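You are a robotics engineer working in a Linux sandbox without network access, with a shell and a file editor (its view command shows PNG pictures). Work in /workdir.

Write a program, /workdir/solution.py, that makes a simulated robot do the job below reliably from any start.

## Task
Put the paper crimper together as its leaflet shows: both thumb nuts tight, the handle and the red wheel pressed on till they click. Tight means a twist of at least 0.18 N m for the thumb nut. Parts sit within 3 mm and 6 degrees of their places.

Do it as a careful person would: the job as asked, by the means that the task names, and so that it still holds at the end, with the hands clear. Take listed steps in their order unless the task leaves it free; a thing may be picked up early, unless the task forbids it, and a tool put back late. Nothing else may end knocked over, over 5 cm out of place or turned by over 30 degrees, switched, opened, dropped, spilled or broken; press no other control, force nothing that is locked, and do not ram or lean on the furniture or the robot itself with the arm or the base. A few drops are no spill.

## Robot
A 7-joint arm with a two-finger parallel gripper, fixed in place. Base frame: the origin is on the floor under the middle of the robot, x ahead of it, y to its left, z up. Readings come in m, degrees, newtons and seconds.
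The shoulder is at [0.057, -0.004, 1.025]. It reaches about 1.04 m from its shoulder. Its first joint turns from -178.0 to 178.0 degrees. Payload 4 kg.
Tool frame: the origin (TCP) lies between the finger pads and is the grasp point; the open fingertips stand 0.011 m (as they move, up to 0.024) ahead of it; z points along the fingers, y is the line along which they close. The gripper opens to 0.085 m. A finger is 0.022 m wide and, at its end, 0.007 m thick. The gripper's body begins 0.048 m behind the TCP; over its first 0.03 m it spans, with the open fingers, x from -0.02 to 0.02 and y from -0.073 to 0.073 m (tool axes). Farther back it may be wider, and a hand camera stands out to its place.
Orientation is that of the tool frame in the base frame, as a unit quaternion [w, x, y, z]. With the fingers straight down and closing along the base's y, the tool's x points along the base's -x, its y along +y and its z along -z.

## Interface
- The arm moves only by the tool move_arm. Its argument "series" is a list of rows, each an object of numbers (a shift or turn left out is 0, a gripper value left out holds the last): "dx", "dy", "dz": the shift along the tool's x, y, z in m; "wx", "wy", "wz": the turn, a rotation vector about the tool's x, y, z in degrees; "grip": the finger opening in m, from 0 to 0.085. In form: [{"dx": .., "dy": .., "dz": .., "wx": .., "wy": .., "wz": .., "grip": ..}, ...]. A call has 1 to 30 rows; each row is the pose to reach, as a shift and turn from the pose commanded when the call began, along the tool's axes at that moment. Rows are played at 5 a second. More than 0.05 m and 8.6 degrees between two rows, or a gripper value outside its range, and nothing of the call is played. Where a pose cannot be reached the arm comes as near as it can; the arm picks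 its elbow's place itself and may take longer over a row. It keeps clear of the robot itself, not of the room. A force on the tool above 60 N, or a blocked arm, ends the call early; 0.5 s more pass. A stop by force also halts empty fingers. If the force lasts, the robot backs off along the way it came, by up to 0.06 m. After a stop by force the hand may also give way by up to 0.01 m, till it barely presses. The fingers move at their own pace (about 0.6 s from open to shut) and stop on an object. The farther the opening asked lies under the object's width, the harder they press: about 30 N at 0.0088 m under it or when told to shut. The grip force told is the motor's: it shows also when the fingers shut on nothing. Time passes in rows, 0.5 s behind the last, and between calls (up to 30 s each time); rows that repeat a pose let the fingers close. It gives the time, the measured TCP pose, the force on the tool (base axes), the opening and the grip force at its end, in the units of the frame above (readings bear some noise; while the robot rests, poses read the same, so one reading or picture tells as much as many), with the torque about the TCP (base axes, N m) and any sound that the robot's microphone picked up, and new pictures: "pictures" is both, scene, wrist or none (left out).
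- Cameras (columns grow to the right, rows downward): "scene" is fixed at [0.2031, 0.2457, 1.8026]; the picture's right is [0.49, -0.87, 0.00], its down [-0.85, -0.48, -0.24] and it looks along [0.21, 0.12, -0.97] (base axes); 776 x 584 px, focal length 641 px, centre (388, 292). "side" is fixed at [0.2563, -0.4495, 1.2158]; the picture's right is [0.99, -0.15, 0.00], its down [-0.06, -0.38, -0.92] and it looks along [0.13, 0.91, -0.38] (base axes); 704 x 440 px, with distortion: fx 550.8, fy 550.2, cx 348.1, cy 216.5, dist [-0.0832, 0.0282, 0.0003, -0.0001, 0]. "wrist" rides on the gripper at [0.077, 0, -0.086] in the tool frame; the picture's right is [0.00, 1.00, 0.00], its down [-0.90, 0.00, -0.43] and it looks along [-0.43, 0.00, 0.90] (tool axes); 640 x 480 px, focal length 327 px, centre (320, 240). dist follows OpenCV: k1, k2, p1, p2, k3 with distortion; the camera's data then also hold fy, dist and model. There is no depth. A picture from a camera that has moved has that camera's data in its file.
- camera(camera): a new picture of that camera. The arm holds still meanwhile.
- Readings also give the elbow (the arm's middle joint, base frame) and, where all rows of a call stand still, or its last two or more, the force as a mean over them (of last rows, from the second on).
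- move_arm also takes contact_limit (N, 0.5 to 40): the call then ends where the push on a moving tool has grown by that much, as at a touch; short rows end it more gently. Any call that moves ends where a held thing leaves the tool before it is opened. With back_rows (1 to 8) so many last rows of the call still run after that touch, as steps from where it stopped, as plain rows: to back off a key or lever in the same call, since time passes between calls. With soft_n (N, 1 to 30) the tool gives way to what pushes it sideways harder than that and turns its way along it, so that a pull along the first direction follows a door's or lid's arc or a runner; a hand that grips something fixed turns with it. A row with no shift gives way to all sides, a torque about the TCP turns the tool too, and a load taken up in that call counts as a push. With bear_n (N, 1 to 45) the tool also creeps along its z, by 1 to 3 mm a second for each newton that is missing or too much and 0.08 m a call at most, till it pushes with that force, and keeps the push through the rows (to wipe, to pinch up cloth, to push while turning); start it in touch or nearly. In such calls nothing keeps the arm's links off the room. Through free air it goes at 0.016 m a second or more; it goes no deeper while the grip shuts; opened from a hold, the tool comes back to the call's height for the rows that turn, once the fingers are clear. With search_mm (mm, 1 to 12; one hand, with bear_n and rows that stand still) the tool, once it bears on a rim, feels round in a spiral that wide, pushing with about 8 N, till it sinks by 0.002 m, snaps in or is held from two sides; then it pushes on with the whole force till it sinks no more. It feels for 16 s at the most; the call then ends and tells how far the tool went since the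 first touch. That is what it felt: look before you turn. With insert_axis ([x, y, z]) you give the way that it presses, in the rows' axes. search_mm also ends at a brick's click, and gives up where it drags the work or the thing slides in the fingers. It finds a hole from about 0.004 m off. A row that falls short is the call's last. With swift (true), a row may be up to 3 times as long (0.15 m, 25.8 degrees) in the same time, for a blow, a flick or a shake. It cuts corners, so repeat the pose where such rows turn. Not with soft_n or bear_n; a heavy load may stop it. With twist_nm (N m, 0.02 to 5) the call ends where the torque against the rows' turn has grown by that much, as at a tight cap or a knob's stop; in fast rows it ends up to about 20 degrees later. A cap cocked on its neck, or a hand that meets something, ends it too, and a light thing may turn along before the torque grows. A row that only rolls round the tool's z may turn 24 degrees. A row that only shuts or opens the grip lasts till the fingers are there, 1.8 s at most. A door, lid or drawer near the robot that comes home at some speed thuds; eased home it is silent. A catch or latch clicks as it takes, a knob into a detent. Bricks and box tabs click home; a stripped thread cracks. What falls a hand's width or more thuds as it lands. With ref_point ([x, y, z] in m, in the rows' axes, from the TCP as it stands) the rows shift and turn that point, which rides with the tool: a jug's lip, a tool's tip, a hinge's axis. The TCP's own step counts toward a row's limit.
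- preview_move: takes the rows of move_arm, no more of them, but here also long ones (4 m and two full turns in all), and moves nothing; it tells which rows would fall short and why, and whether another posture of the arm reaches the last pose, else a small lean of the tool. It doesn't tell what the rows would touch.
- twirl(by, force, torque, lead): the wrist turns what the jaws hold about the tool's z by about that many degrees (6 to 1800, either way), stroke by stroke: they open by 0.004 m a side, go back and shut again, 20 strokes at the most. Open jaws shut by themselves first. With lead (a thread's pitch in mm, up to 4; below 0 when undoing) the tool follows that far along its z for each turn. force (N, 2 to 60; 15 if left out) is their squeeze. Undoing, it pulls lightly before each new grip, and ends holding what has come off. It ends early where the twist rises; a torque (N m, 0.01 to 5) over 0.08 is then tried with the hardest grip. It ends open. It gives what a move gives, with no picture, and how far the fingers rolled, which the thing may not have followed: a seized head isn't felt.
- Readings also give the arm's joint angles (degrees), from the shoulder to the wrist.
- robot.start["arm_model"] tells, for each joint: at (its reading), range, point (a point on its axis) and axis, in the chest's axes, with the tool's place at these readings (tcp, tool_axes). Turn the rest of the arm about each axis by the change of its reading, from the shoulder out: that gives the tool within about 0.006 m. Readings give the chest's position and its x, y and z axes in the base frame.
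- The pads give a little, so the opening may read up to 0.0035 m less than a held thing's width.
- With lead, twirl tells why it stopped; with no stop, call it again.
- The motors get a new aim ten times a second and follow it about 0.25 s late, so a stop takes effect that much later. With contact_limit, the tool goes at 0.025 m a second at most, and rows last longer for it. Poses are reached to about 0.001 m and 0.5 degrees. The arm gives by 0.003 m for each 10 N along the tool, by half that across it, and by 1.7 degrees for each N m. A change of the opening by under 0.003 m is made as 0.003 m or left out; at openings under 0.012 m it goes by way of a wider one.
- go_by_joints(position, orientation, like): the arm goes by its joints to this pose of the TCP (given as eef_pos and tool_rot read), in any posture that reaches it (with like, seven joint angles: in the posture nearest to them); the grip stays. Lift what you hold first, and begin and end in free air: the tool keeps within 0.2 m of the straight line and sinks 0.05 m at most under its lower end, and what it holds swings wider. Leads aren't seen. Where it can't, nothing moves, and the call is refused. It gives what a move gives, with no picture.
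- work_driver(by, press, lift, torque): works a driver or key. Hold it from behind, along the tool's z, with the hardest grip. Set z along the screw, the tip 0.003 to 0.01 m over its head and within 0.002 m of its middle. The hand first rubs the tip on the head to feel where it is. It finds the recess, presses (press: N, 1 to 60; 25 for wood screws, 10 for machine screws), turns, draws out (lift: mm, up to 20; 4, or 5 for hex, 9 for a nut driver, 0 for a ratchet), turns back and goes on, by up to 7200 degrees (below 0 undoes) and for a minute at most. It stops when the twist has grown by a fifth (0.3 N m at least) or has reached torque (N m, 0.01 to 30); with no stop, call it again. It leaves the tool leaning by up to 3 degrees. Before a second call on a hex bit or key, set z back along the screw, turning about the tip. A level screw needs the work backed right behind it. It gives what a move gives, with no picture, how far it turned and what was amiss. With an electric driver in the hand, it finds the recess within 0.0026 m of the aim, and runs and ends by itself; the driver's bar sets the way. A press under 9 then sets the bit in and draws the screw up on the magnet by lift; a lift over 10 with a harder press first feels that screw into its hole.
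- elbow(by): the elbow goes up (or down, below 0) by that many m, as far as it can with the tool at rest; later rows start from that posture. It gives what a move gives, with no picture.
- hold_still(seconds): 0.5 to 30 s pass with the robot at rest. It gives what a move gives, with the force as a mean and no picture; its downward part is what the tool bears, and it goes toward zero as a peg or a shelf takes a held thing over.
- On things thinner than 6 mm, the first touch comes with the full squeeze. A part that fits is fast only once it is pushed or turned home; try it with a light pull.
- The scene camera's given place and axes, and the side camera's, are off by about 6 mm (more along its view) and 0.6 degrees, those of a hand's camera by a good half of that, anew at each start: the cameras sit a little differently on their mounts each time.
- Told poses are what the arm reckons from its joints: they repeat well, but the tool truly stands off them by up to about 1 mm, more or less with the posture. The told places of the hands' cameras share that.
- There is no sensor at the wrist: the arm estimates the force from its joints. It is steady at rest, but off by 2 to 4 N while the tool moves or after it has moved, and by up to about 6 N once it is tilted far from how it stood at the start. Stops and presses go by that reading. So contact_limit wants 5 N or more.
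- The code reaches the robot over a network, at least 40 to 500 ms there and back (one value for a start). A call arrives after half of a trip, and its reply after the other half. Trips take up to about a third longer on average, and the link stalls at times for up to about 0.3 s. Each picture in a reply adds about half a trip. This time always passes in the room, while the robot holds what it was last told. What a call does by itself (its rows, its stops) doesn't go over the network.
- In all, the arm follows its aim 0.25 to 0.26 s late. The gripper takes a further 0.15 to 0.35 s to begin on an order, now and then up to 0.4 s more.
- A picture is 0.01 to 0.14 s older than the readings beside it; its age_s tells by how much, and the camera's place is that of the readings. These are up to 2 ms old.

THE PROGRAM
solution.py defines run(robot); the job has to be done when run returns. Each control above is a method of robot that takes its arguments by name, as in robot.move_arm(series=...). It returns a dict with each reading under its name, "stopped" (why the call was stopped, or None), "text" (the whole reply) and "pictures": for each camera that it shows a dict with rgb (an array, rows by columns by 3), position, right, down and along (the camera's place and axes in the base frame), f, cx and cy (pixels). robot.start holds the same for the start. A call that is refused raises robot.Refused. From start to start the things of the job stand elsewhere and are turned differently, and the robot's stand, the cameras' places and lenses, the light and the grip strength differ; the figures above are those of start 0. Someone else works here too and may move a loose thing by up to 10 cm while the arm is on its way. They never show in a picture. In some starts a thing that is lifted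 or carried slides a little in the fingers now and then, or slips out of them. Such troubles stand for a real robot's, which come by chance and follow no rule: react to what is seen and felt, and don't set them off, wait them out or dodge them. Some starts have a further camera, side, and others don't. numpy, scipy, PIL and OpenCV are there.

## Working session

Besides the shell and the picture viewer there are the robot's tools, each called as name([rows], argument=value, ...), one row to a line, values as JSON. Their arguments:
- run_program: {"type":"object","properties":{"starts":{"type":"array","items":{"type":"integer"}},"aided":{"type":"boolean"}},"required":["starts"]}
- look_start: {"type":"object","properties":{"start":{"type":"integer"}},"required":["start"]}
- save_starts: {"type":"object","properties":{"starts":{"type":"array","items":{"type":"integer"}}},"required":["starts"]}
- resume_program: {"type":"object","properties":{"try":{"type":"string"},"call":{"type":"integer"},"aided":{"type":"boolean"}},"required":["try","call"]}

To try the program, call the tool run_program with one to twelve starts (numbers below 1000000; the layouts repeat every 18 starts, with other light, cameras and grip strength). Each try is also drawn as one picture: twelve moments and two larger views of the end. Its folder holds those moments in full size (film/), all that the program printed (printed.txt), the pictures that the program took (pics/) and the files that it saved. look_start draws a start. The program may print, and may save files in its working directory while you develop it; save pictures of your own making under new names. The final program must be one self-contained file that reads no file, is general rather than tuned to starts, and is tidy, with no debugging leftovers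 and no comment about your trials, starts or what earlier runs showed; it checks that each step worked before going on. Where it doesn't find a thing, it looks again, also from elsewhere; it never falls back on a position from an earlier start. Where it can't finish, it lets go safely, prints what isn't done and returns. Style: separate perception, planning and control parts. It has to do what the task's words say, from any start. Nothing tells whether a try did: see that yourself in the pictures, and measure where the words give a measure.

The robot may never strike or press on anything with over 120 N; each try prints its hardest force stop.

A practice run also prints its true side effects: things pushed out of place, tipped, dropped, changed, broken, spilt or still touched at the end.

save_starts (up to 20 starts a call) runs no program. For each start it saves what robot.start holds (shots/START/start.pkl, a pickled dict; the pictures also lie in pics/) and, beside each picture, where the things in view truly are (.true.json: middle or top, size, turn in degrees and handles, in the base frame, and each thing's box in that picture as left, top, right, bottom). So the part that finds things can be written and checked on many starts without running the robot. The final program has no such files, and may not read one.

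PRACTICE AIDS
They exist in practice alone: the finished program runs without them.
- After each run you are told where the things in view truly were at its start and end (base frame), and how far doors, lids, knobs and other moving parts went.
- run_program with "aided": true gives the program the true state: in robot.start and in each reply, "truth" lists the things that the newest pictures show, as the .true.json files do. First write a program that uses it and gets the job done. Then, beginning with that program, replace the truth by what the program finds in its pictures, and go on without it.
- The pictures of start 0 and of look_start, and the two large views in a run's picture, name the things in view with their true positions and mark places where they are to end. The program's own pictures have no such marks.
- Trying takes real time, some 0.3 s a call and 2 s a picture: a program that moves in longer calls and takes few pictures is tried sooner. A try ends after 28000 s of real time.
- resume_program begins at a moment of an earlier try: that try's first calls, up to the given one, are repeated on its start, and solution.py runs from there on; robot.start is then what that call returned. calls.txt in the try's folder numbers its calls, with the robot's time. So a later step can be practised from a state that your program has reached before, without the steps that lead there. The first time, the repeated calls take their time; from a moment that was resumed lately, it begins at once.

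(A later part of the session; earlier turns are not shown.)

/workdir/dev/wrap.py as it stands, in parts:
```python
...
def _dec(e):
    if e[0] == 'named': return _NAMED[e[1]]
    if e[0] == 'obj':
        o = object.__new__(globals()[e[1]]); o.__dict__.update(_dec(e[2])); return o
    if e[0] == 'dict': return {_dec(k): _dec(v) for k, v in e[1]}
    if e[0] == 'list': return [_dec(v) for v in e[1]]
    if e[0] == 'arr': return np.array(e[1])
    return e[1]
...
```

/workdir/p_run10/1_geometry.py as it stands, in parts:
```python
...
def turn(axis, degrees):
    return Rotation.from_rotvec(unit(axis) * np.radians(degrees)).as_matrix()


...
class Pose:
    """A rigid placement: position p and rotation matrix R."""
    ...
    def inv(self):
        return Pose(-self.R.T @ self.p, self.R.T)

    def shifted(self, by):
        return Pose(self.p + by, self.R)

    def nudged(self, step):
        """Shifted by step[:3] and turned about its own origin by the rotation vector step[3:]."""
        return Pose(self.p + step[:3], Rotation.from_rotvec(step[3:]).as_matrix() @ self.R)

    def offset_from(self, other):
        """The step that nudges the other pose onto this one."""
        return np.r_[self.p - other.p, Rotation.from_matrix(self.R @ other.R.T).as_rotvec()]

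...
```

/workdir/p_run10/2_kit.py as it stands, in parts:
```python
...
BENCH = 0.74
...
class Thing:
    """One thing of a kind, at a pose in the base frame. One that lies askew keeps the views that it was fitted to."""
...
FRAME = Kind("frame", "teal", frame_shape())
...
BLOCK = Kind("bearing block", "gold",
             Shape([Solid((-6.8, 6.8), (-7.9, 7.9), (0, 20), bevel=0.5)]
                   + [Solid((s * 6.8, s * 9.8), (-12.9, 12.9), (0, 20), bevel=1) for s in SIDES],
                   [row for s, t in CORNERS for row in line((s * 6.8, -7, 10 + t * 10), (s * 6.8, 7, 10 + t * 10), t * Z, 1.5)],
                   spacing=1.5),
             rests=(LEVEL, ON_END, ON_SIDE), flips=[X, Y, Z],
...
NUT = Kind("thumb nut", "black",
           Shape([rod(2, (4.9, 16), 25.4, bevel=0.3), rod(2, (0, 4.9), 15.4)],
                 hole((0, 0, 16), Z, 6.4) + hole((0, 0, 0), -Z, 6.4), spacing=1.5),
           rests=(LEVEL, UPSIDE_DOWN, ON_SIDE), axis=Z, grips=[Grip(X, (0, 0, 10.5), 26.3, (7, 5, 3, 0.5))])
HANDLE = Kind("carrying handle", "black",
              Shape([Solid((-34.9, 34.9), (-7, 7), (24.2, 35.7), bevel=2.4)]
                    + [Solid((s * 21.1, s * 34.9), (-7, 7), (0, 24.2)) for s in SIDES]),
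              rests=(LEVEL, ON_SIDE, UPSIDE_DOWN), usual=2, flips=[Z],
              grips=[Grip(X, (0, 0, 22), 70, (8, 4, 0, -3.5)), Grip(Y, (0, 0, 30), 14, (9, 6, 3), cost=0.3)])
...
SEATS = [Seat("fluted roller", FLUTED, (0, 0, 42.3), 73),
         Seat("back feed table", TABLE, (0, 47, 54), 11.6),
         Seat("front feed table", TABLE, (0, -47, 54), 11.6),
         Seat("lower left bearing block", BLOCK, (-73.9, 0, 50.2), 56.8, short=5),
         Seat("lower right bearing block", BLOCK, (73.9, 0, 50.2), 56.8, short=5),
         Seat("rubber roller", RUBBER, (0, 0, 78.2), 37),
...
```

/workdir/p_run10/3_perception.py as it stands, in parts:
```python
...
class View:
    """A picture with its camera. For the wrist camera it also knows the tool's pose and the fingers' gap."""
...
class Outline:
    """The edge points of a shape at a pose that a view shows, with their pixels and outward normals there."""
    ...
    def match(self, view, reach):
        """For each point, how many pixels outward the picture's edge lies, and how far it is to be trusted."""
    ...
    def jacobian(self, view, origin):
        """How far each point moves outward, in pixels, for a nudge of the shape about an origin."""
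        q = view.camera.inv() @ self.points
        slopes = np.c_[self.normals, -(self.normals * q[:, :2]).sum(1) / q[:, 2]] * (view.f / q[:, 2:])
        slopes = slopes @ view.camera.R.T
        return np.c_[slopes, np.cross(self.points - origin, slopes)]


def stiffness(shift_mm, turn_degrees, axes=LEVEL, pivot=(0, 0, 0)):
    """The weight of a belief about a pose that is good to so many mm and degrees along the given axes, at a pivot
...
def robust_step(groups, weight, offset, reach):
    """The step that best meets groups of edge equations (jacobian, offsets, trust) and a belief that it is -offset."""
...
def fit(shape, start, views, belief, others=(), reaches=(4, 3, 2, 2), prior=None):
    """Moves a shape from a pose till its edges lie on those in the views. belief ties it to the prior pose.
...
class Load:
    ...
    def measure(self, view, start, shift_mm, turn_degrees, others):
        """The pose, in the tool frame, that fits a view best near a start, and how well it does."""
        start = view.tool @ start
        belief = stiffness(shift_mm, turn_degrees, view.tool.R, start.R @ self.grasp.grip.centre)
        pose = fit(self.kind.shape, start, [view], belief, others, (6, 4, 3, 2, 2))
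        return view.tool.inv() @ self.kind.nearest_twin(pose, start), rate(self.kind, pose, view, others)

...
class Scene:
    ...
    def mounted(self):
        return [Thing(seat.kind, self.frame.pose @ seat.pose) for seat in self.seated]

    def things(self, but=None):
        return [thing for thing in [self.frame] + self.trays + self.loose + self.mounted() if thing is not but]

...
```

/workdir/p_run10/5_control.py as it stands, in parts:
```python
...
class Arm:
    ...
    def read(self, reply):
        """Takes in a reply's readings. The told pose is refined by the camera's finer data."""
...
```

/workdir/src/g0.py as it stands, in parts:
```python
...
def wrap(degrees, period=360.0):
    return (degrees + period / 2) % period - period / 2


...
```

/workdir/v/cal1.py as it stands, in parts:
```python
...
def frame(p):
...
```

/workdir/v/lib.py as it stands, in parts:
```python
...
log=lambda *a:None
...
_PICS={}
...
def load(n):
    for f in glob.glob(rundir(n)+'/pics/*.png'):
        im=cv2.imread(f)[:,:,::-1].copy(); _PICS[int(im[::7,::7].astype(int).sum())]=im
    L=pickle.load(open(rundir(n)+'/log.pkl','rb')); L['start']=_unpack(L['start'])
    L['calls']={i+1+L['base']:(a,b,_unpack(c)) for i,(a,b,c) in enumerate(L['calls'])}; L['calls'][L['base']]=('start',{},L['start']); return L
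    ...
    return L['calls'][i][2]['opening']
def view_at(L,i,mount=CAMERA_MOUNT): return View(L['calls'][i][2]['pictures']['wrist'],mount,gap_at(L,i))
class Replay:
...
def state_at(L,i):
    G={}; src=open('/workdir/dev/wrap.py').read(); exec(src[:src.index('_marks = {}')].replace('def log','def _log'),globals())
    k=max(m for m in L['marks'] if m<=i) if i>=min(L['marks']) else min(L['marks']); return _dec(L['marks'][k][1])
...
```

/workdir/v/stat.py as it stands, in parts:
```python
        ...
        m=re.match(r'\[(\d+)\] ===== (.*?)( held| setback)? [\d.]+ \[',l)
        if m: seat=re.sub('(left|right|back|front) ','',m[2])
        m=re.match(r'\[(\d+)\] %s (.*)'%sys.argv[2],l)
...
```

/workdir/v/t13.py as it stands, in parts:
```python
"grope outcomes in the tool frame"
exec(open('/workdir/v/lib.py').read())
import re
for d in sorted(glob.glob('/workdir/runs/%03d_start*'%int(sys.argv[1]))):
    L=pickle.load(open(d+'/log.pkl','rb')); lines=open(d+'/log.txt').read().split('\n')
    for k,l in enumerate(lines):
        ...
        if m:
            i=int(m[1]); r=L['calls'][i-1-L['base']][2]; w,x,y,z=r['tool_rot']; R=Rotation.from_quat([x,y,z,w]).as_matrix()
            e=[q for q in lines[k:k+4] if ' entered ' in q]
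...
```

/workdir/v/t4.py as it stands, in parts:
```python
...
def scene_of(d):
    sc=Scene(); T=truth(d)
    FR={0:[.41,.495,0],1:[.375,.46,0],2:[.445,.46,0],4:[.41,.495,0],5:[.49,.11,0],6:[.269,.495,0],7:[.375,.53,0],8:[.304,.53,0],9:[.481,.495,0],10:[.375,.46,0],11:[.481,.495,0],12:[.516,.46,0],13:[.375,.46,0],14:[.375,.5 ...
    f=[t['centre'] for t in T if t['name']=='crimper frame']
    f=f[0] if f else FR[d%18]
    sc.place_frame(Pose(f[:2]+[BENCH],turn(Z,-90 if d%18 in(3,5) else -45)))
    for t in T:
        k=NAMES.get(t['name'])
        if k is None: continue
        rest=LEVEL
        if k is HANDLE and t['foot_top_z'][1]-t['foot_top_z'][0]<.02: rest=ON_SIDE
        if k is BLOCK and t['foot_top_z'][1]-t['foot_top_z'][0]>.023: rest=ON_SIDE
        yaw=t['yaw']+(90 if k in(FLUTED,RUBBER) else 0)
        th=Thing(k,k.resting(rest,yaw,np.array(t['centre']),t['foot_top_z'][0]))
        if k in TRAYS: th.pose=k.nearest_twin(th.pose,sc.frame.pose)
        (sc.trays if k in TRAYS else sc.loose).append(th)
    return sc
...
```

```bash
cd /workdir; cat > v/t14.py <<'E'
"errors at the last align before the first enter, in the tool frame (aided runs)"
exec(open('/workdir/v/lib.py').read())
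import re,collections
D=collections.defaultdict(list); SE={s.name:s for s in SEATS}
for d in sorted(glob.glob('/workdir/runs/%03d_start*'%int(sys.argv[1]))):
    L=pickle.load(open(d+'/log.pkl','rb')); lines=open(d+'/log.txt').read().split('\n'); last=None; done=set()
    for k,l in enumerate(lines):
        m=re.match(r'\[(\d+)\] ===== (.*?) held [\d.]+ \[',l)
        if m: seat=SE[m[2]]; last=None
        m=re.match(r'\[(\d+)\] align \[(.*?)\] (\S+) \S+ \[(.*?)\]',l)
        if m: last=m
        if ' enter ' in l and last and seat not in done:
            done.add(seat); i=int(last[1]); r=L['calls'][i-1][2]; w,x,y,z=r['tool_rot']; R=Rotation.from_quat([x,y,z,w]).as_matrix()
            fe=Pose(np.array(last[2].split(),float)*1e-3,turn(Z,float(last[3]))); corr=np.array(last[4].split(),float)*1e-3
            T=r['truth']; f=[t for t in T if t['name']=='crimper frame']; 
            if not f: continue
            ft=Pose(f[0]['centre'][:2]+[BENCH],turn(Z,f[0]['yaw'])); c=seat.pose.shifted(-(seat.travel+.005)*seat.way)@seat.kind.shape.centre
            p=[np.array(t['centre']) for t in T if t['name']==seat.kind.name]; 
            if not p: continue
            p=min(p,key=lambda q:np.linalg.norm(q-ft@c))
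            D[re.sub('(left|right|back|front) ','',seat.name)].append(np.r_[(p+corr-ft@c)@R,(fe@c-ft@c)@R,(fe@c-corr-p)@R]*1e3)
for s,v in D.items():
    v=np.array(v); m,sd=v.mean(0).round(1),v.std(0).round(1); print('%-20s n%d miss'%(s,len(v)),m[:3],sd[:3],'frame',m[3:6],sd[3:6],'load',m[6:],sd[6:])
E
python3 v/t14.py 10
```

```text
fluted roller        n12 miss [ 0.4 -0.   1.1] [0.8 0.5 0.9] frame [ 0.4 -0.1 -0. ] [0.6 0.5 0.3] load [ 0.  -0.1 -1.1] [0.9 0.8 0.6]
feed table           n24 miss [0.2 0.  0.1] [0.5 0.3 0.4] frame [ 0.7  0.1 -0.1] [0.7 0.6 0.3] load [ 0.5  0.1 -0.2] [0.9 0.7 0.5]
lower bearing block  n24 miss [ 0.   0.  -0.4] [0.7 0.4 0.7] frame [ 0.4  0.  -0.2] [0.7 0.7 0.3] load [0.4 0.  0.2] [0.9 0.5 0.7]
rubber roller        n12 miss [-0.3 -0.2  0.9] [0.8 0.6 0.6] frame [-0.2  0.2  0.2] [0.9 0.8 0.6] load [ 0.1  0.3 -0.7] [1.  0.8 0.7]
upper bearing block  n24 miss [ 0.1  0.2 -0.7] [0.7 0.4 0.6] frame [ 0.3 -0.  -0.3] [0.9 0.7 0.3] load [ 0.2 -0.2  0.4] [0.8 0.6 0.7]
bridge plate         n12 miss [-0.3 -0.   0.2] [0.8 0.4 0.5] frame [0.2 0.2 0.5] [1.  0.5 0.2] load [0.5 0.2 0.3] [0.6 0.8 0.6]
thumb nut            n24 miss [ 0.2  0.2 -0.3] [0.9 0.5 0.8] frame [0.4 0.1 0.1] [0.7 0.7 0.3] load [ 0.2 -0.1  0.5] [0.9 0.7 0.8]
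carrying handle      n12 miss [ 0.3  0.  -0.4] [0.5 0.2 0.6] frame [ 0.7 -0.1 -0.1] [0.8 0.5 0.3] load [ 0.4 -0.1  0.3] [0.7 0.4 0.7]
red wheel            n12 miss [ 0.1 -0.2 -0.1] [0.6 0.8 0.7] frame [ 0.5 -0.1 -0.2] [0.6 1.  0.6] load [ 0.4  0.1 -0.1] [0.6 0.6 1. ]
```

```bash
cd /workdir; cat > v/t15.py <<'E'
exec(open('/workdir/v/lib.py').read())
import re,collections
SE={s.name:s for s in SEATS}; ok=[];bad=[]
def tool(r):
    w,x,y,z=r['tool_rot']; return Pose(r['eef_pos'],Rotation.from_quat([x,y,z,w]).as_matrix())
for d in sorted(glob.glob('/workdir/runs/%03d_start*'%int(sys.argv[1]))):
    L=pickle.load(open(d+'/log.pkl','rb')); lines=open(d+'/log.txt').read().split('\n'); last=None; done=set()
    for k,l in enumerate(lines):
        m=re.match(r'\[(\d+)\] ===== (.*?) held [\d.]+ \[',l)
        if m: seat=SE[m[2]]; last=None
        m=re.match(r'\[(\d+)\] align \[(.*?)\] (\S+) \S+ \[(.*?)\]',l)
        if m: last=m
        m=re.match(r'\[(\d+)\] enter (\S+)',l)
        if m and last and seat not in done and seat.kind in (BLOCK,NUT,HANDLE):
            done.add(seat); i=int(last[1]); j=int(m[1]); r=L['calls'][i-1][2]; a=tool(r); b=tool(L['calls'][j-1][2]); R=a.R
            corr=np.array(last[4].split(),float)*1e-3
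            T=r['truth']; f=[t for t in T if t['name']=='crimper frame']
            ft=Pose(f[0]['centre'][:2]+[BENCH],turn(Z,f[0]['yaw'])); c=seat.pose.shifted(-(seat.travel+.005)*seat.way)@seat.kind.shape.centre
            p=min([np.array(t['centre']) for t in T if t['name']==seat.kind.name],key=lambda q:np.linalg.norm(q-ft@c))
            row=np.r_[((p+corr-ft@c)@R)[:2],(corr@R)[:2],((b.p-a.p-corr)@R)[:2],((p+b.p-a.p-ft@c)@R)[:2]]*1e3
            (bad if float(m[2])>3 else ok).append(row)
            if float(m[2])>3: print(d.split('start')[1],j,seat.name[:20],row.round(1))
print('aim miss, corr, exec, final miss'); print(len(ok),np.mean(ok,0),np.std(ok,0)); print(len(bad),np.mean(bad,0),np.std(bad,0))
E
python3 v/t15.py 10
```

```text
1 239 right thumb nut [ 0.6  0.5  0.2 -0.4  0.2 -0.3  0.8  0.2]
11 206 carrying handle [ 0.1  0.3 -0.6 -0.4 -0.5 -0.4 -0.4 -0.1]
12 103 lower left bearing b [ 0.5 -0.4  0.5 -0.7  1.3  0.6  1.9  0.2]
12 113 lower right bearing  [ 0.4  0.3  0.4 -0.8 -0.4 -0.3 -0.1 -0.1]
12 150 upper right bearing  [ 0.7  0.2 -0.  -0.2 -0.8 -0.  -0.1  0.2]
14 63 lower right bearing  [1.1 1.3 1.  0.2 0.3 0.2 1.3 1.5]
14 91 upper right bearing  [ 0.5  0.5  0.4 -0.6  0.  -0.6  0.5 -0.1]
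16 140 left thumb nut [ 1.   0.2  0.3 -0.7  0.4 -0.6  1.3 -0.3]
16 159 right thumb nut [ 1.4  0.3  0.4 -0.2 -0.  -0.1  1.4  0.2]
17 96 upper right bearing  [ 1.4  0.4  0.7  0.  -0.8 -0.2  0.6  0.2]
17 132 right thumb nut [ 1.2  0.4  0.1 -1.3  0.6 -0.4  1.8 -0. ]
6 100 left thumb nut [ 1.   0.2  0.6  0.3 -0.6 -0.2  0.5  0. ]
7 44 lower left bearing b [ 0.7 -0.3 -0.   0.1 -0.3 -0.2  0.4 -0.5]
7 135 right thumb nut [ 1.   0.  -0.1 -0.2  0.4 -0.5  1.4 -0.5]
7 169 carrying handle [ 0.5 -0.1 -0.2 -0.8 -0.3 -0.3  0.2 -0.4]
8 115 upper right bearing  [ 0.1 -0.1 -0.   0.2 -0.2  0.2 -0.1  0.1]
aim miss, corr, exec, final miss
68 [-0.    0.08 -0.06 -0.09  0.65 -0.05  0.64  0.04] [0.72 0.44 0.5  0.38 3.5  0.44 3.41 0.49]
16 [ 0.76  0.24  0.23 -0.33 -0.04 -0.21  0.72  0.03] [0.39 0.38 0.38 0.43 0.55 0.31 0.71 0.46]
```

```bash
cd /workdir; cat > v/mk2.py <<'E'
"caches the last align views of an aided run"
exec(open('/workdir/v/lib.py').read())
import re
SE={s.name:s for s in SEATS}; out=[]
for d in sorted(glob.glob('/workdir/runs/%03d_start*'%int(sys.argv[1]))):
    n='%s_%s'%(sys.argv[1],d.split('start')[1]); _PICS.clear(); L=load(n); last=None; done=set()
    for l in open(d+'/log.txt'):
        m=re.match(r'\[(\d+)\] ===== (.*?) held [\d.]+ \[',l)
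        if m: seat=SE[m[2]]; last=None; mark=int(m[1])
        m=re.match(r'\[(\d+)\] align ',l)
        if m: last=int(m[1])
        m=re.match(r'\[(\d+)\] enter (\S+)',l)
        if m and last and seat not in done:
            done.add(seat); r=L['calls'][last][2]; T=r['truth']; f=[t for t in T if t['name']=='crimper frame']; p=[t['centre'] for t in T if t['name']==seat.kind.name]
            if f and p: out.append(dict(n=n,i=last,seat=SEATS.index(seat),state=L['marks'][mark][1],pic=r['pictures']['wrist'],gap=r['opening'],f=f[0],p=p,fail=float(m[2])>3))
pickle.dump(out,open('/tmp/aligns.pkl','wb')); print(len(out))
E
cat > v/t16.py <<'E'
exec(open('/workdir/v/lib.py').read())
import collections,re
src=open('/workdir/dev/wrap.py').read(); exec(src[:src.index('_marks = {}')].replace('def log','def _log'))
def local_fit(sc,view,others,mouth,rad,belief):
    pose=sc.frame.pose; prior=pose; weight=block_diag(belief,0.4**-2)
    for reach in (3,2,2):
        o=Outline(FRAME.shape,pose,view,others); off,tr=o.match(view,reach); tr=tr*np.exp(-.5*(np.linalg.norm(o.points-mouth,axis=1)/rad)**2)
        k=tr>.05
        if k.sum()<10: break
        pose=pose.nudged(robust_step([(np.c_[o.jacobian(view,pose.p),o.outer][k],off[k],tr[k])],weight,np.r_[pose.offset_from(prior),0],reach)[:6])
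    return pose
R=collections.defaultdict(list)
for c in pickle.load(open('/tmp/aligns.pkl','rb')):
    d,a=_dec(c['state']); sc=d['scene']; ld=a['load']; seat=SEATS[c['seat']]; v=View(c['pic'],a['mount'],c['gap'])
    g=turn(Z,-45)@((turn(Z,45)@np.r_[c['f']['centre'][:2],0]).round(2)); fc=np.r_[c['f']['centre'][:2],0]
    ft=Pose((g if np.abs(g-fc).max()<.00055 else fc)+BENCH*Z,turn(Z,c['f']['yaw'])); cc=seat.pose.shifted(-(seat.travel+.005)*seat.way)@seat.kind.shape.centre
    p=min(map(np.array,c['p']),key=lambda q:np.linalg.norm(q-ft@cc)); held=Thing(seat.kind,v.tool@ld.pose); oth=sc.mounted()+[held]
    F={}; F['anchor']=sc.anchor
    for nm,b in (('base',((1,1,.5),(.1,.1,.25))),('z.1',((1,1,.1),(.1,.1,.25))),('z1.5',((1,1,1.5),(.1,.1,.25))),('tilt',((1,1,.5),(.4,.4,.25)))):
        F[nm]=fit(FRAME.shape,sc.frame.pose,[v],stiffness(*b),oth,(5,3,2,2),sc.anchor)
    sc.frame=Thing(FRAME,F['base']); mouth=F['base']@cc
    for rad in (.025,.045): F['loc%d'%(rad*1e3)]=local_fit(sc,v,oth,mouth,rad,stiffness((1,1,.1),(.01,.01,.01)))
    Ld={'pose':held.centre}
    im=ld.measure(v,ld.image,(2,.3,2),(.7,3,.7),sc.things())[0]; Ld['image']=v.tool@ld.image@seat.kind.shape.centre; Ld['fresh']=v.tool@ld.measure(v,ld.pose,(1,.15,.2),(.3,.7,.3),sc.things())[0]@seat.kind.shape.centre
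    Ld['plan']=v.tool@ld.grasp.hand.inv()@seat.kind.shape.centre
    for k,f in F.items():
        for kl,q in Ld.items():
            if kl=='pose' or k=='base': R[k,kl].append(np.r_[((p-ft@cc+f@cc-q)@v.tool.R)[:2]*1e3,c['fail'],seat.kind in(BLOCK,NUT,HANDLE)])
for k,r in R.items():
    r=np.array(r); s=r[r[:,3]==1]; l=r[r[:,3]==0]; print(k,'small',s[:,:2].mean(0),s[:,:2].std(0),'failed',s[s[:,2]==1,:2].mean(0),'large',l[:,:2].mean(0),l[:,:2].std(0))
E
export OMP_NUM_THREADS=1; python3 v/mk2.py 10; python3 v/t16.py
```

```text
156
('anchor', 'pose') small [-0.25 -0.1 ] [0.6  0.48] failed [0.01 0.02] large [-0.36 -0.17] [0.62 0.46]
('base', 'pose') small [0.26 0.06] [0.69 0.46] failed [0.82 0.2 ] large [0.14 0.04] [0.69 0.42]
('base', 'image') small [0.27 0.05] [0.83 0.47] failed [0.76 0.19] large [0.17 0.05] [0.72 0.42]
('base', 'fresh') small [0.27 0.06] [0.68 0.45] failed [0.76 0.18] large [0.15 0.01] [0.69 0.41]
('base', 'plan') small [0.22 0.06] [0.71 0.43] failed [0.69 0.19] large [0.2  0.01] [0.77 0.4 ]
('z.1', 'pose') small [0.24 0.06] [0.69 0.47] failed [0.84 0.21] large [0.13 0.05] [0.66 0.4 ]
('z1.5', 'pose') small [0.3  0.05] [0.65 0.45] failed [0.83 0.22] large [0.09 0.04] [0.76 0.42]
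('tilt', 'pose') small [0.52 0.09] [0.68 0.44] failed [0.84 0.28] large [0.28 0.06] [0.63 0.44]
('loc25', 'pose') small [0.27 0.01] [0.67 0.45] failed [0.79 0.14] large [0.14 0.05] [0.69 0.43]
('loc45', 'pose') small [0.41 0.04] [0.78 0.46] failed [1.02 0.18] large [0.17 0.06] [0.68 0.44]
```

```bash
cd /workdir && wc p/*.py && cat p/1_geometry.py p/2_kit.py
```

```text
  236  1331 10278 p/1_geometry.py
  214  1691 11875 p/2_kit.py
  627  4576 36308 p/3_perception.py
  298  2018 15374 p/4_planning.py
  130   723  6554 p/5_control.py
  344  1836 17556 p/6_job.py
 1849 12175 97945 total
"""Assembles the paper crimper as its leaflet shows.

The program has six parts: geometry, the kit (the parts' forms and places), perception (finding things in pictures
and fitting their edges), planning (grasps and paths), control (the arm's moves) and the job that ties them together.
Lengths are in m and angles in degrees, but for the parts' drawings, which are in mm.
"""
import copy
import itertools
from functools import lru_cache, partial

import cv2
import numpy as np
from scipy import ndimage
from scipy.linalg import block_diag
from scipy.spatial.transform import Rotation

# ======================================================================================================================
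# Geometry
# ======================================================================================================================

MM = 1e-3
X, Y, Z = np.eye(3)


def unit(v):
    v = np.asarray(v, float)
    return v / np.maximum(np.linalg.norm(v, axis=-1, keepdims=True), 1e-12)


def turn(axis, degrees):
    return Rotation.from_rotvec(unit(axis) * np.radians(degrees)).as_matrix()


def angle_between(a, b):
    return float(np.degrees(np.arccos(np.clip(unit(a) @ unit(b), -1, 1))))


def angle_about(axis, a, b):
    return float(np.degrees(np.arctan2(np.cross(a, b) @ axis, a @ b)))


def swing(a, b):
    """The least rotation that lays direction a onto direction b."""
    axis = np.cross(a, b)
    return turn(axis if np.linalg.norm(axis) > 1e-9 else np.cross(a, (1, 2, 3.3)), angle_between(a, b))


def ramp(value, low, high):
    return np.clip((value - low) / (high - low), 0, 1)


class Pose:
    """A rigid placement: position p and rotation matrix R."""

    def __init__(self, p=(0, 0, 0), R=None):
        self.p = np.array(p, float)
        self.R = np.eye(3) if R is None else np.array(R, float)

    def __matmul__(self, other):
        if isinstance(other, Pose):
            return Pose(self.p + self.R @ other.p, self.R @ other.R)
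        return np.asarray(other, float) @ self.R.T + self.p

    def inv(self):
        return Pose(-self.R.T @ self.p, self.R.T)

    def shifted(self, by):
        return Pose(self.p + by, self.R)

    def nudged(self, step):
        """Shifted by step[:3] and turned about its own origin by the rotation vector step[3:]."""
        return Pose(self.p + step[:3], Rotation.from_rotvec(step[3:]).as_matrix() @ self.R)

    def offset_from(self, other):
        """The step that nudges the other pose onto this one."""
        return np.r_[self.p - other.p, Rotation.from_matrix(self.R @ other.R.T).as_rotvec()]

    def distance(self, other):
        """How far it is from the other pose, in m and in degrees."""
        step = self.offset_from(other)
        return float(np.linalg.norm(step[:3])), float(np.degrees(np.linalg.norm(step[3:])))

    @property
    def yaw(self):
        return float(np.degrees(np.arctan2(self.R[1, 0], self.R[0, 0])))


def spread(half, spacing):
    count = max(1, int(2 * half / spacing + 0.1))
    return (np.arange(count) + 0.5) / count * 2 * half - half


def ring(a, b, count):
    """Outward directions and tangents round a circle in the plane of a and b."""
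    return [(a * np.cos(t) + b * np.sin(t), b * np.cos(t) - a * np.sin(t))
            for t in (np.arange(count) + 0.5) * 2 * np.pi / count]


class Solid:
    """A box, or with an axis a cylinder, that lies along its part's axes. It is drawn in mm."""

    def __init__(self, x, y, z, axis=None, bevel=0.0, drawn=True):
        span = np.sort(np.array([x, y, z], float), axis=1) * MM
        self.centre, self.half = span.mean(1), (span[:, 1] - span[:, 0]) / 2
        self.axis, self.bevel, self.drawn = axis, bevel * MM, drawn
        self.across = None if axis is None else [(axis + 1) % 3, (axis + 2) % 3]
        if axis is None:
            corners = np.array(list(itertools.product((-1, 1), repeat=3)))
        else:
            corners = np.array([out + end * np.eye(3)[axis] for out, _ in ring(*np.eye(3)[self.across], 24)
                                for end in (-1, 1)])
        self.corners = self.centre + corners * self.half

    def distance(self, points):
        """Signed distances of points from the surface, below zero inside."""
        q = points - self.centre
        if self.axis is None:
            q = np.abs(q) - self.half
        else:
            q = np.stack([np.abs(q[:, self.axis]) - self.half[self.axis],
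                          np.linalg.norm(q[:, self.across], axis=1) - self.half[self.across[0]]], 1)

    def hides(self, eye, points):
        """Which of the sight lines from the eye to the points pass through the solid."""
        o, d = eye - self.centre, points - eye
        d = np.where(np.abs(d) < 1e-12, 1e-12, d)
        half = np.maximum(self.half - 0.3 * MM - 0.45 * self.bevel, 1e-5)
        a, b = (-half - o) / d, (half - o) / d
        enter, leave = np.minimum(a, b).max(1), np.maximum(a, b).min(1)
        if self.axis is not None:
            o, d, radius = o[self.across], d[:, self.across], half[self.across[0]]
            dd, do = (d ** 2).sum(1), d @ o
            root = np.sqrt(np.maximum(do ** 2 - dd * (o @ o - radius ** 2), 0))
            enter, leave = np.maximum(enter, (-do - root) / dd), np.minimum(leave, (-do + root) / dd)
        return (enter < leave) & (enter < 1) & (leave > 0)

    def skin(self, spacing):
        """Points all over the surface."""
        counts = np.ceil(2 * self.half / spacing).astype(int) + 1
        grid = np.stack(np.meshgrid(*[np.linspace(-1, 1, n) for n in counts]), -1).reshape(-1, 3)
        grid = grid[np.abs(grid).max(1) == 1]
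        if self.axis is not None:
            flat = grid[:, self.across]
            grid[:, self.across] = unit(flat) * np.abs(flat).max(1, keepdims=True)
        return self.centre + grid * self.half

    def edges(self, spacing):
        """Rows of: point inside the bevel, tangent, the two faces' normals, bevel radius, side of a cylinder."""
        rows, bevel = [], self.bevel
        for k in range(3) if self.axis is None else [self.axis]:
            along, a, b = np.roll(np.eye(3), -k, axis=0)
            steps = spread(self.half[k] - bevel, spacing)
            if self.axis is None:
                for na, nb in ((a, b), (a, -b), (-a, b), (-a, -b)):
                    core = self.centre + (na + nb) * (self.half - bevel)
                    rows += [np.r_[core + t * along, along, na, nb, bevel, 0] for t in steps]
                continue
            radius = self.half @ a
            rows += [np.r_[self.centre + t * along, along, a, b, radius, side] for t in steps for side in (-1, 1)]
            for out, tangent in ring(a, b, max(12, int(2 * np.pi * radius / spacing))):
                for end in (along, -along):
                    core = self.centre + end * (self.half[k] - bevel) + out * (radius - bevel)
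                    rows.append(np.r_[core, tangent, end, out, bevel, 0])
        return np.array(rows)


def rod(axis, span, diameter, at=(0, 0), **options):
    """A cylinder along an axis; at gives its place along the other two axes, in their order."""
    spans = [(c - diameter / 2, c + diameter / 2) for c in at]
    spans.insert(axis, span)
    return Solid(*spans, axis=axis, **options)


def hole(centre, normal, diameter):
    """The rim of a hole in a face, as edge rows."""
    return [np.r_[(np.array(centre) + out * diameter / 2) * MM, tangent, normal, normal, 0, 0]
            for out, tangent in ring(np.roll(normal, 1), np.roll(normal, 2), 20)]


def line(start, end, normal, spacing=2.0):
    """A line on a face, as edge rows."""
    start, end = np.array(start) * MM, np.array(end) * MM
    tangent = unit(end - start)
    return [np.r_[(start + end) / 2 + t * tangent, tangent, normal, normal, 0, 0]
            for t in spread(np.linalg.norm(end - start) / 2, spacing * MM)]


class Shape:
    """A thing's form: its solids and the edges that a camera can see on it."""

    def __init__(self, solids, marks=(), spacing=2.0):
        self.solids = solids
        self.corners = np.vstack([solid.corners for solid in solids])
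        self.centre = (self.corners.min(0) + self.corners.max(0)) / 2
        self.radius = np.linalg.norm(self.corners - self.centre, axis=1).max()
        rows = [np.array(marks).reshape(-1, 14)]
        for solid in (s for s in solids if s.drawn):
            edges = solid.edges(spacing * MM)
            a, b = edges[:, 6:9], edges[:, 9:12]
            corner = edges[:, :3] + (a + b) * edges[:, 12:13]
            joined = np.zeros(len(edges), bool)
            for other, probe in itertools.product(solids, (a - b, b - a)):
                if other is not solid:
                    joined |= other.distance(corner + 0.4 * MM * probe) < 0
            rows.append(edges[~joined | (edges[:, 13] != 0)])
        self.edges = np.vstack(rows)

    def outline(self, eye):
        """The edge points that face the eye, their outward directions, and which of them are silhouette."""
        e = self.edges
        core, tangent, a, b, radius, side = e[:, :3], e[:, 3:6], e[:, 6:9], e[:, 9:12], e[:, 12:13], e[:, 13]
        sight = unit(eye - core)
        facing_a, facing_b = (a * sight).sum(1), (b * sight).sum(1)
        out = np.cross(tangent, sight)
        crosswise = np.linalg.norm(out, axis=1) > 0.2
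        out = unit(out) * np.where(side != 0, side, np.where((out * (a + b)).sum(1) < 0, -1, 1))[:, None]
        silhouette = (side != 0) | ((facing_a > 0) != (facing_b > 0))
        points = core + radius * np.where(silhouette[:, None], out, unit(a + b))
        keep = crosswise & (silhouette | (np.minimum(facing_a, facing_b) > 0.15))
        keep[keep] = ~self.hides(eye, points[keep])
        return points[keep], tangent[keep], out[keep], silhouette[keep]

    def hides(self, eye, points):
        hidden = np.zeros(len(points), bool)
        for solid in self.solids:
            hidden |= solid.hides(eye, points)
        return hidden

    def distance(self, points):
        return np.min([solid.distance(points) for solid in self.solids], axis=0)

    @lru_cache(maxsize=None)
    def skin(self, spacing):
        return np.vstack([solid.skin(spacing) for solid in self.solids])


# ======================================================================================================================
# The kit and the hand
# ======================================================================================================================
# The frame's x runs along the rollers toward the wheel, its y away from the red stripe, its z up from the bench.

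BENCH = 0.74
TRAY_FLOOR = 4 * MM
TRAY_RIM = 12 * MM
THREAD_PITCH_MM = 1.0
SIDES = (1, -1)
CORNERS = list(itertools.product(SIDES, SIDES))
LEVEL = np.eye(3)


class Grip:
    """A way to hold a part: the line of closing, the point between the pads, the width there, and how far past
    that point the fingertips may reach, best first. Measures are in mm."""

    def __init__(self, closing, centre, width, bites, cost=0.0):
        self.closing, self.centre, self.width = closing, np.array(centre) * MM, width * MM
        self.bites, self.cost = np.array(bites) * MM, cost


class Kind:
    """A sort of thing. rests are the ways in which it can lie, the usual ones first; flips are the axes about which
    half a turn leaves it the same, axis is the one that it is round about, and lookalike is a move that leaves all
    but its details in place."""

    def __init__(self, name, colour, shape, rests=(LEVEL,), usual=1, flips=(), axis=None, lookalike=None, grips=()):
        self.name, self.colour, self.shape, self.rests, self.usual = name, colour, shape, rests, usual
        self.axis, self.lookalike, self.grips = axis, lookalike, grips
        self.flips = [LEVEL] + [turn(flip, 180) for flip in flips]
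        self.long = shape.radius > 0.05

    def twins(self, step=15):
        """The rotations that leave it the same."""
        rolls = [LEVEL] if self.axis is None else [turn(self.axis, a) for a in range(0, 360, step)]
        return [flip @ roll for flip in self.flips for roll in rolls]

    def turned(self, pose, R):
        """The pose with its middle kept and another rotation."""
        return Pose(pose @ self.shape.centre - R @ self.shape.centre, R)

    def nearest_twin(self, pose, like):
        """Of the poses that show the thing just as pose does, the one that is turned least from like."""
        twins = []
        for flip in self.flips:
            R = pose.R @ flip
            if self.axis is not None:
                R = swing(like.R @ self.axis, R @ self.axis) @ like.R
            twins.append(self.turned(pose, R))
        return min(twins, key=lambda twin: twin.distance(like)[1])

    def misfit(self, pose, like):
        """How far its farthest point lies from where it would be at another pose."""
        corners = self.shape.corners
        return float(np.linalg.norm(self.nearest_twin(pose, like) @ corners - like @ corners, axis=1).max())

    def yaws(self, rest, step):
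        """The turns about the vertical that differ from each other when it lies that way."""
        if self.axis is not None and abs(Z @ rest @ self.axis) > 0.99:
            return [0.0]
        lying, turned = Pose(R=rest), Pose(R=turn(Z, 180) @ rest)
        return np.arange(0, 180 if self.nearest_twin(turned, lying).distance(lying)[1] < 1 else 360, step)

    def resting(self, rest, yaw, place, floor):
        """Its pose when it lies on a floor with its middle over a place."""
        R = turn(Z, yaw) @ rest
        return Pose(np.r_[place[:2] - (R @ self.shape.centre)[:2], floor - (self.shape.corners @ R[2]).min()], R)


class Thing:
    """One thing of a kind, at a pose in the base frame. One that lies askew keeps the views that it was fitted to."""

    def __init__(self, kind, pose, quality=1.0, views=()):
        self.kind, self.pose, self.quality, self.views = kind, pose, quality, list(views)

    @property
    def centre(self):
        return self.pose @ self.kind.shape.centre

    @property
    def foot(self):
        return (self.pose @ self.kind.shape.corners)[:, 2].min()


def frame_shape():
    solids = [Solid((-95, 95), (-74.4, 74.4), (2.2, 11.9), bevel=1.4)]
    solids += [Solid((s * 68, s * 79.8), (-8.5, 8.5), (11.9, 34.4), bevel=1.4) for s in SIDES]
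    for s, t in CORNERS:
        solids += [Solid((s * 68, s * 79.8), (t * 8.5, t * 26.6), (11.9, 107), bevel=1.4),
                   rod(2, (11.9, 54), 11.8, (s * 50, t * 47)),
                   rod(2, (54, 65.6), 5.7, (s * 50, t * 47), bevel=1.5),
                   rod(2, (107, 128.8 if s == t else 114.2), 5.6, (s * 74, t * 18), bevel=1.5, drawn=s != t)]
    stripe = [(-30, -73.4, 11.9), (-30, -62.1, 11.9), (30, -62.1, 11.9), (30, -73.4, 11.9)]
    return Shape(solids, [row for a, b in zip(stripe, stripe[1:]) for row in line(a, b, Z)], spacing=3)


def tray_shape(length, width, fixtures=()):
    x, y, top = length / 2, width / 2, TRAY_RIM / MM
    solids = [Solid((-x + 1, x - 1), (-y + 1, y - 1), (0, TRAY_FLOOR / MM), drawn=False), *fixtures]
    for s in SIDES:
        solids += [Solid((s * x, s * (x - 4)), (-y, y), (0, top), bevel=1.5),
                   Solid((-x, x), (s * y, s * (y - 4)), (0, top), bevel=1.5)]
    return Shape(solids, spacing=8)


def roller_shape(body, extra=()):
    return Shape([body, *[rod(0, (s * 60, s * 84.6), 15.8, bevel=0.5) for s in SIDES], *extra])


UPSIDE_DOWN, ON_SIDE, ON_END = turn(X, 180), turn(X, 90), turn(Y, 90)
CHOCKS = [Solid((x - 4, x + 4), (y - 2, y + 2), (4, 23), drawn=False) for x in (-56, 37) for y in (3, 46, 75, 117)]
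RIBS = [Solid((s * 46, s * 54), (-102, -42), (4, 12), drawn=False) for s in SIDES]
ROLLER_GRIPS = [Grip(Y, (x, 0, 0), 35, (13, 10, 7), cost=abs(x) / 10) for x in (0, -22, 22)]

FRAME = Kind("frame", "teal", frame_shape())
TRAYS = [Kind("fittings tray", "blue", tray_shape(280, 290), flips=[Z]),
         Kind("roller tray", "blue", tray_shape(250, 270, CHOCKS + RIBS), flips=[Z])]
FLUTED = Kind("fluted roller", "steel",
              roller_shape(rod(0, (-60.8, 60.8), 35.8, bevel=0.3),
                           [rod(0, (-62.9, 62.9), 31, bevel=1), rod(0, (84.6, 105.4), 9.4, bevel=2.5)]),
              axis=X, lookalike=Pose(R=turn(Z, 180)), grips=ROLLER_GRIPS)
RUBBER = Kind("rubber roller", "red", roller_shape(rod(0, (-62.6, 62.6), 35.9, bevel=3.6)),
              flips=[Z], axis=X, grips=ROLLER_GRIPS)
TABLE = Kind("feed table", "white",
             Shape([Solid((-43, 43), (-23, 23), (0, 4.7))] + [Solid((s * 43, s * 57), (-23, 23), (0, 17.8)) for s in SIDES],
                   [row for s in SIDES for row in hole((s * 50, 0, 17.8), Z, 6.8) + hole((s * 50, 0, 0), -Z, 6.8)]),
             rests=(LEVEL, UPSIDE_DOWN, ON_SIDE), flips=[Z], lookalike=Pose(17.8 * MM * Z, UPSIDE_DOWN),
             grips=[Grip(X, (s * 50, t * 6, 11), 14, (4, 1, -2)) for s, t in CORNERS]
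             + [Grip(Y, (s * 45, 0, 9), 46, (6, 3, 0), cost=0.5) for s in SIDES])
BLOCK = Kind("bearing block", "gold",
             Shape([Solid((-6.8, 6.8), (-7.9, 7.9), (0, 20), bevel=0.5)]
                   + [Solid((s * 6.8, s * 9.8), (-12.9, 12.9), (0, 20), bevel=1) for s in SIDES],
                   [row for s, t in CORNERS for row in line((s * 6.8, -7, 10 + t * 10), (s * 6.8, 7, 10 + t * 10), t * Z, 1.5)],
                   spacing=1.5),
             rests=(LEVEL, ON_END, ON_SIDE), flips=[X, Y, Z],
             grips=[Grip(X, (0, 0, 10), 19.6, (4, 2, 0, -2)), Grip(Y, (0, 0, 10), 25.8, (6, 4, 2), cost=1),
                    Grip(Z, (0, 0, 10), 20, (5, 3, 1), cost=1)])
BRIDGE = Kind("bridge plate", "teal",
              Shape([Solid((-82.9, 82.9), (-27, 27), (0, 7.9))] + [rod(2, (7.9, 16.5), 6, (s * 28, 0), bevel=1.5) for s in SIDES],
                    [row for s, t in CORNERS
                     for row in hole((s * 74, t * 18, 7.9), Z, 7.3) + hole((s * 74, t * 18, 0), -Z, 7.3)]),
              rests=(LEVEL, UPSIDE_DOWN), flips=[Z], lookalike=Pose(7.9 * MM * Z, UPSIDE_DOWN),
              grips=[Grip(Y, (0, 0, 4), 54, (8, 5, 3.3))])
NUT = Kind("thumb nut", "black",
           Shape([rod(2, (4.9, 16), 25.4, bevel=0.3), rod(2, (0, 4.9), 15.4)],
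                 hole((0, 0, 16), Z, 6.4) + hole((0, 0, 0), -Z, 6.4), spacing=1.5),
           rests=(LEVEL, UPSIDE_DOWN, ON_SIDE), axis=Z, grips=[Grip(X, (0, 0, 10.5), 26.3, (7, 5, 3, 0.5))])
HANDLE = Kind("carrying handle", "black",
              Shape([Solid((-34.9, 34.9), (-7, 7), (24.2, 35.7), bevel=2.4)]
                    + [Solid((s * 21.1, s * 34.9), (-7, 7), (0, 24.2)) for s in SIDES]),
              rests=(LEVEL, ON_SIDE, UPSIDE_DOWN), usual=2, flips=[Z],
              grips=[Grip(X, (0, 0, 22), 70, (8, 4, 0, -3.5)), Grip(Y, (0, 0, 30), 14, (9, 6, 3), cost=0.3)])
WHEEL = Kind("turning wheel", "red", Shape([rod(2, (8.5, 26), 46.3, bevel=3), rod(2, (0, 8.5), 20)], hole((0, 0, 0), -Z, 10)),
             rests=(LEVEL, UPSIDE_DOWN, ON_SIDE), axis=Z, grips=[Grip(X, (0, 0, 17.5), 47, (10, 7, 4))])

PARTS = [FLUTED, RUBBER, TABLE, BLOCK, BRIDGE, NUT, HANDLE, WHEEL]
LEAFLET = Kind("leaflet", "white", Shape([Solid((-290, 290), (0, 20), (0, 310), drawn=False)]))
LEAFLET_STAND = Pose((0, 0.115, 0), turn(X, -26))


class Seat:
    """A part's place on the frame. It goes in along the way and is guided over the last mm of travel. Over the last
    snug mm it has to be screwed or pressed; it is let go so many mm short where the fingers can't follow it."""

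    def __init__(self, name, kind, place, travel, way=-Z, attitude=LEVEL, snug=0.0, short=0.0):
        self.name, self.kind, self.pose = name, kind, Pose(np.array(place) * MM, attitude)
        self.way, self.travel, self.snug, self.short = way, travel * MM, snug * MM, short * MM


SEATS = [Seat("fluted roller", FLUTED, (0, 0, 42.3), 73),
         Seat("back feed table", TABLE, (0, 47, 54), 11.6),
         Seat("front feed table", TABLE, (0, -47, 54), 11.6),
         Seat("lower left bearing block", BLOCK, (-73.9, 0, 50.2), 56.8, short=5),
         Seat("lower right bearing block", BLOCK, (73.9, 0, 50.2), 56.8, short=5),
         Seat("rubber roller", RUBBER, (0, 0, 78.2), 37),
         Seat("upper left bearing block", BLOCK, (-73.9, 0, 86.2), 20.8, short=5),
         Seat("upper right bearing block", BLOCK, (73.9, 0, 86.2), 20.8, short=5),
         Seat("bridge plate", BRIDGE, (0, 0, 107), 21.8),
         Seat("left thumb nut", NUT, (-74, -18, 115), 13.8, snug=6),
         Seat("right thumb nut", NUT, (74, 18, 115), 13.8, snug=6),
         Seat("carrying handle", HANDLE, (0, 0, 115), 8.5, snug=2.5),
         Seat("red wheel", WHEEL, (85, 0, 42.3), 20.4, way=-X, attitude=ON_END, snug=3)]

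FULL_OPENING = 0.085
CAMERA_MOUNT = Pose((0.0772, 0, -0.0861), turn(Y, -25.5) @ turn(Z, 90))


def fingertip(gap):
    """How far the fingertips stand ahead of the TCP at this opening."""
    return (np.sqrt(57.1 ** 2 - (gap / MM / 2 - 5) ** 2) - 31.9) * MM


@lru_cache(maxsize=None)
def hand_shapes(gap_mm):
    """The pads, the rest of the fingers, and the hand's body with its camera, in the tool frame."""
    half, tip = gap_mm / 2, fingertip(gap_mm * MM) / MM
    pads, links = [], []
    for s in SIDES:
        pads.append(Solid((-11, 11), (s * half, s * (half + 7)), (tip - 38, tip), drawn=False))
        links += [Solid((-8, 8), (s * (half + 7), s * (half + 14)), (tip - 38, tip - 7), drawn=False),
                  Solid((-14, 14), (s * (half + 2), s * (half + 33)), (tip - 58, tip - 35), drawn=False),
                  Solid((-20, 20), (s * (half + 2), s * (half + 16)), (-60, tip - 40), drawn=False)]
    body = [Solid((-20, 20), (-73, 73), (-80, -48), drawn=False), rod(2, (-145, -66), 78, drawn=False),
            rod(2, (-330, -145), 94, drawn=False), Solid((55, 124), (-30, 30), (-130, -72), drawn=False)]
    return Shape(pads), Shape(links), Shape(body)


OPEN_PADS = Kind("open pads", "black",
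                 Shape([Solid((-11.1, 11.1), (s * 43.2, s * 49.9), (-25.8, 12.2)) for s in SIDES],
                       [row for s in SIDES for row in line((11.1, s * 43, 8.7), (11.1, s * 50, 8.7), X, 0.6)], spacing=1.5))
```

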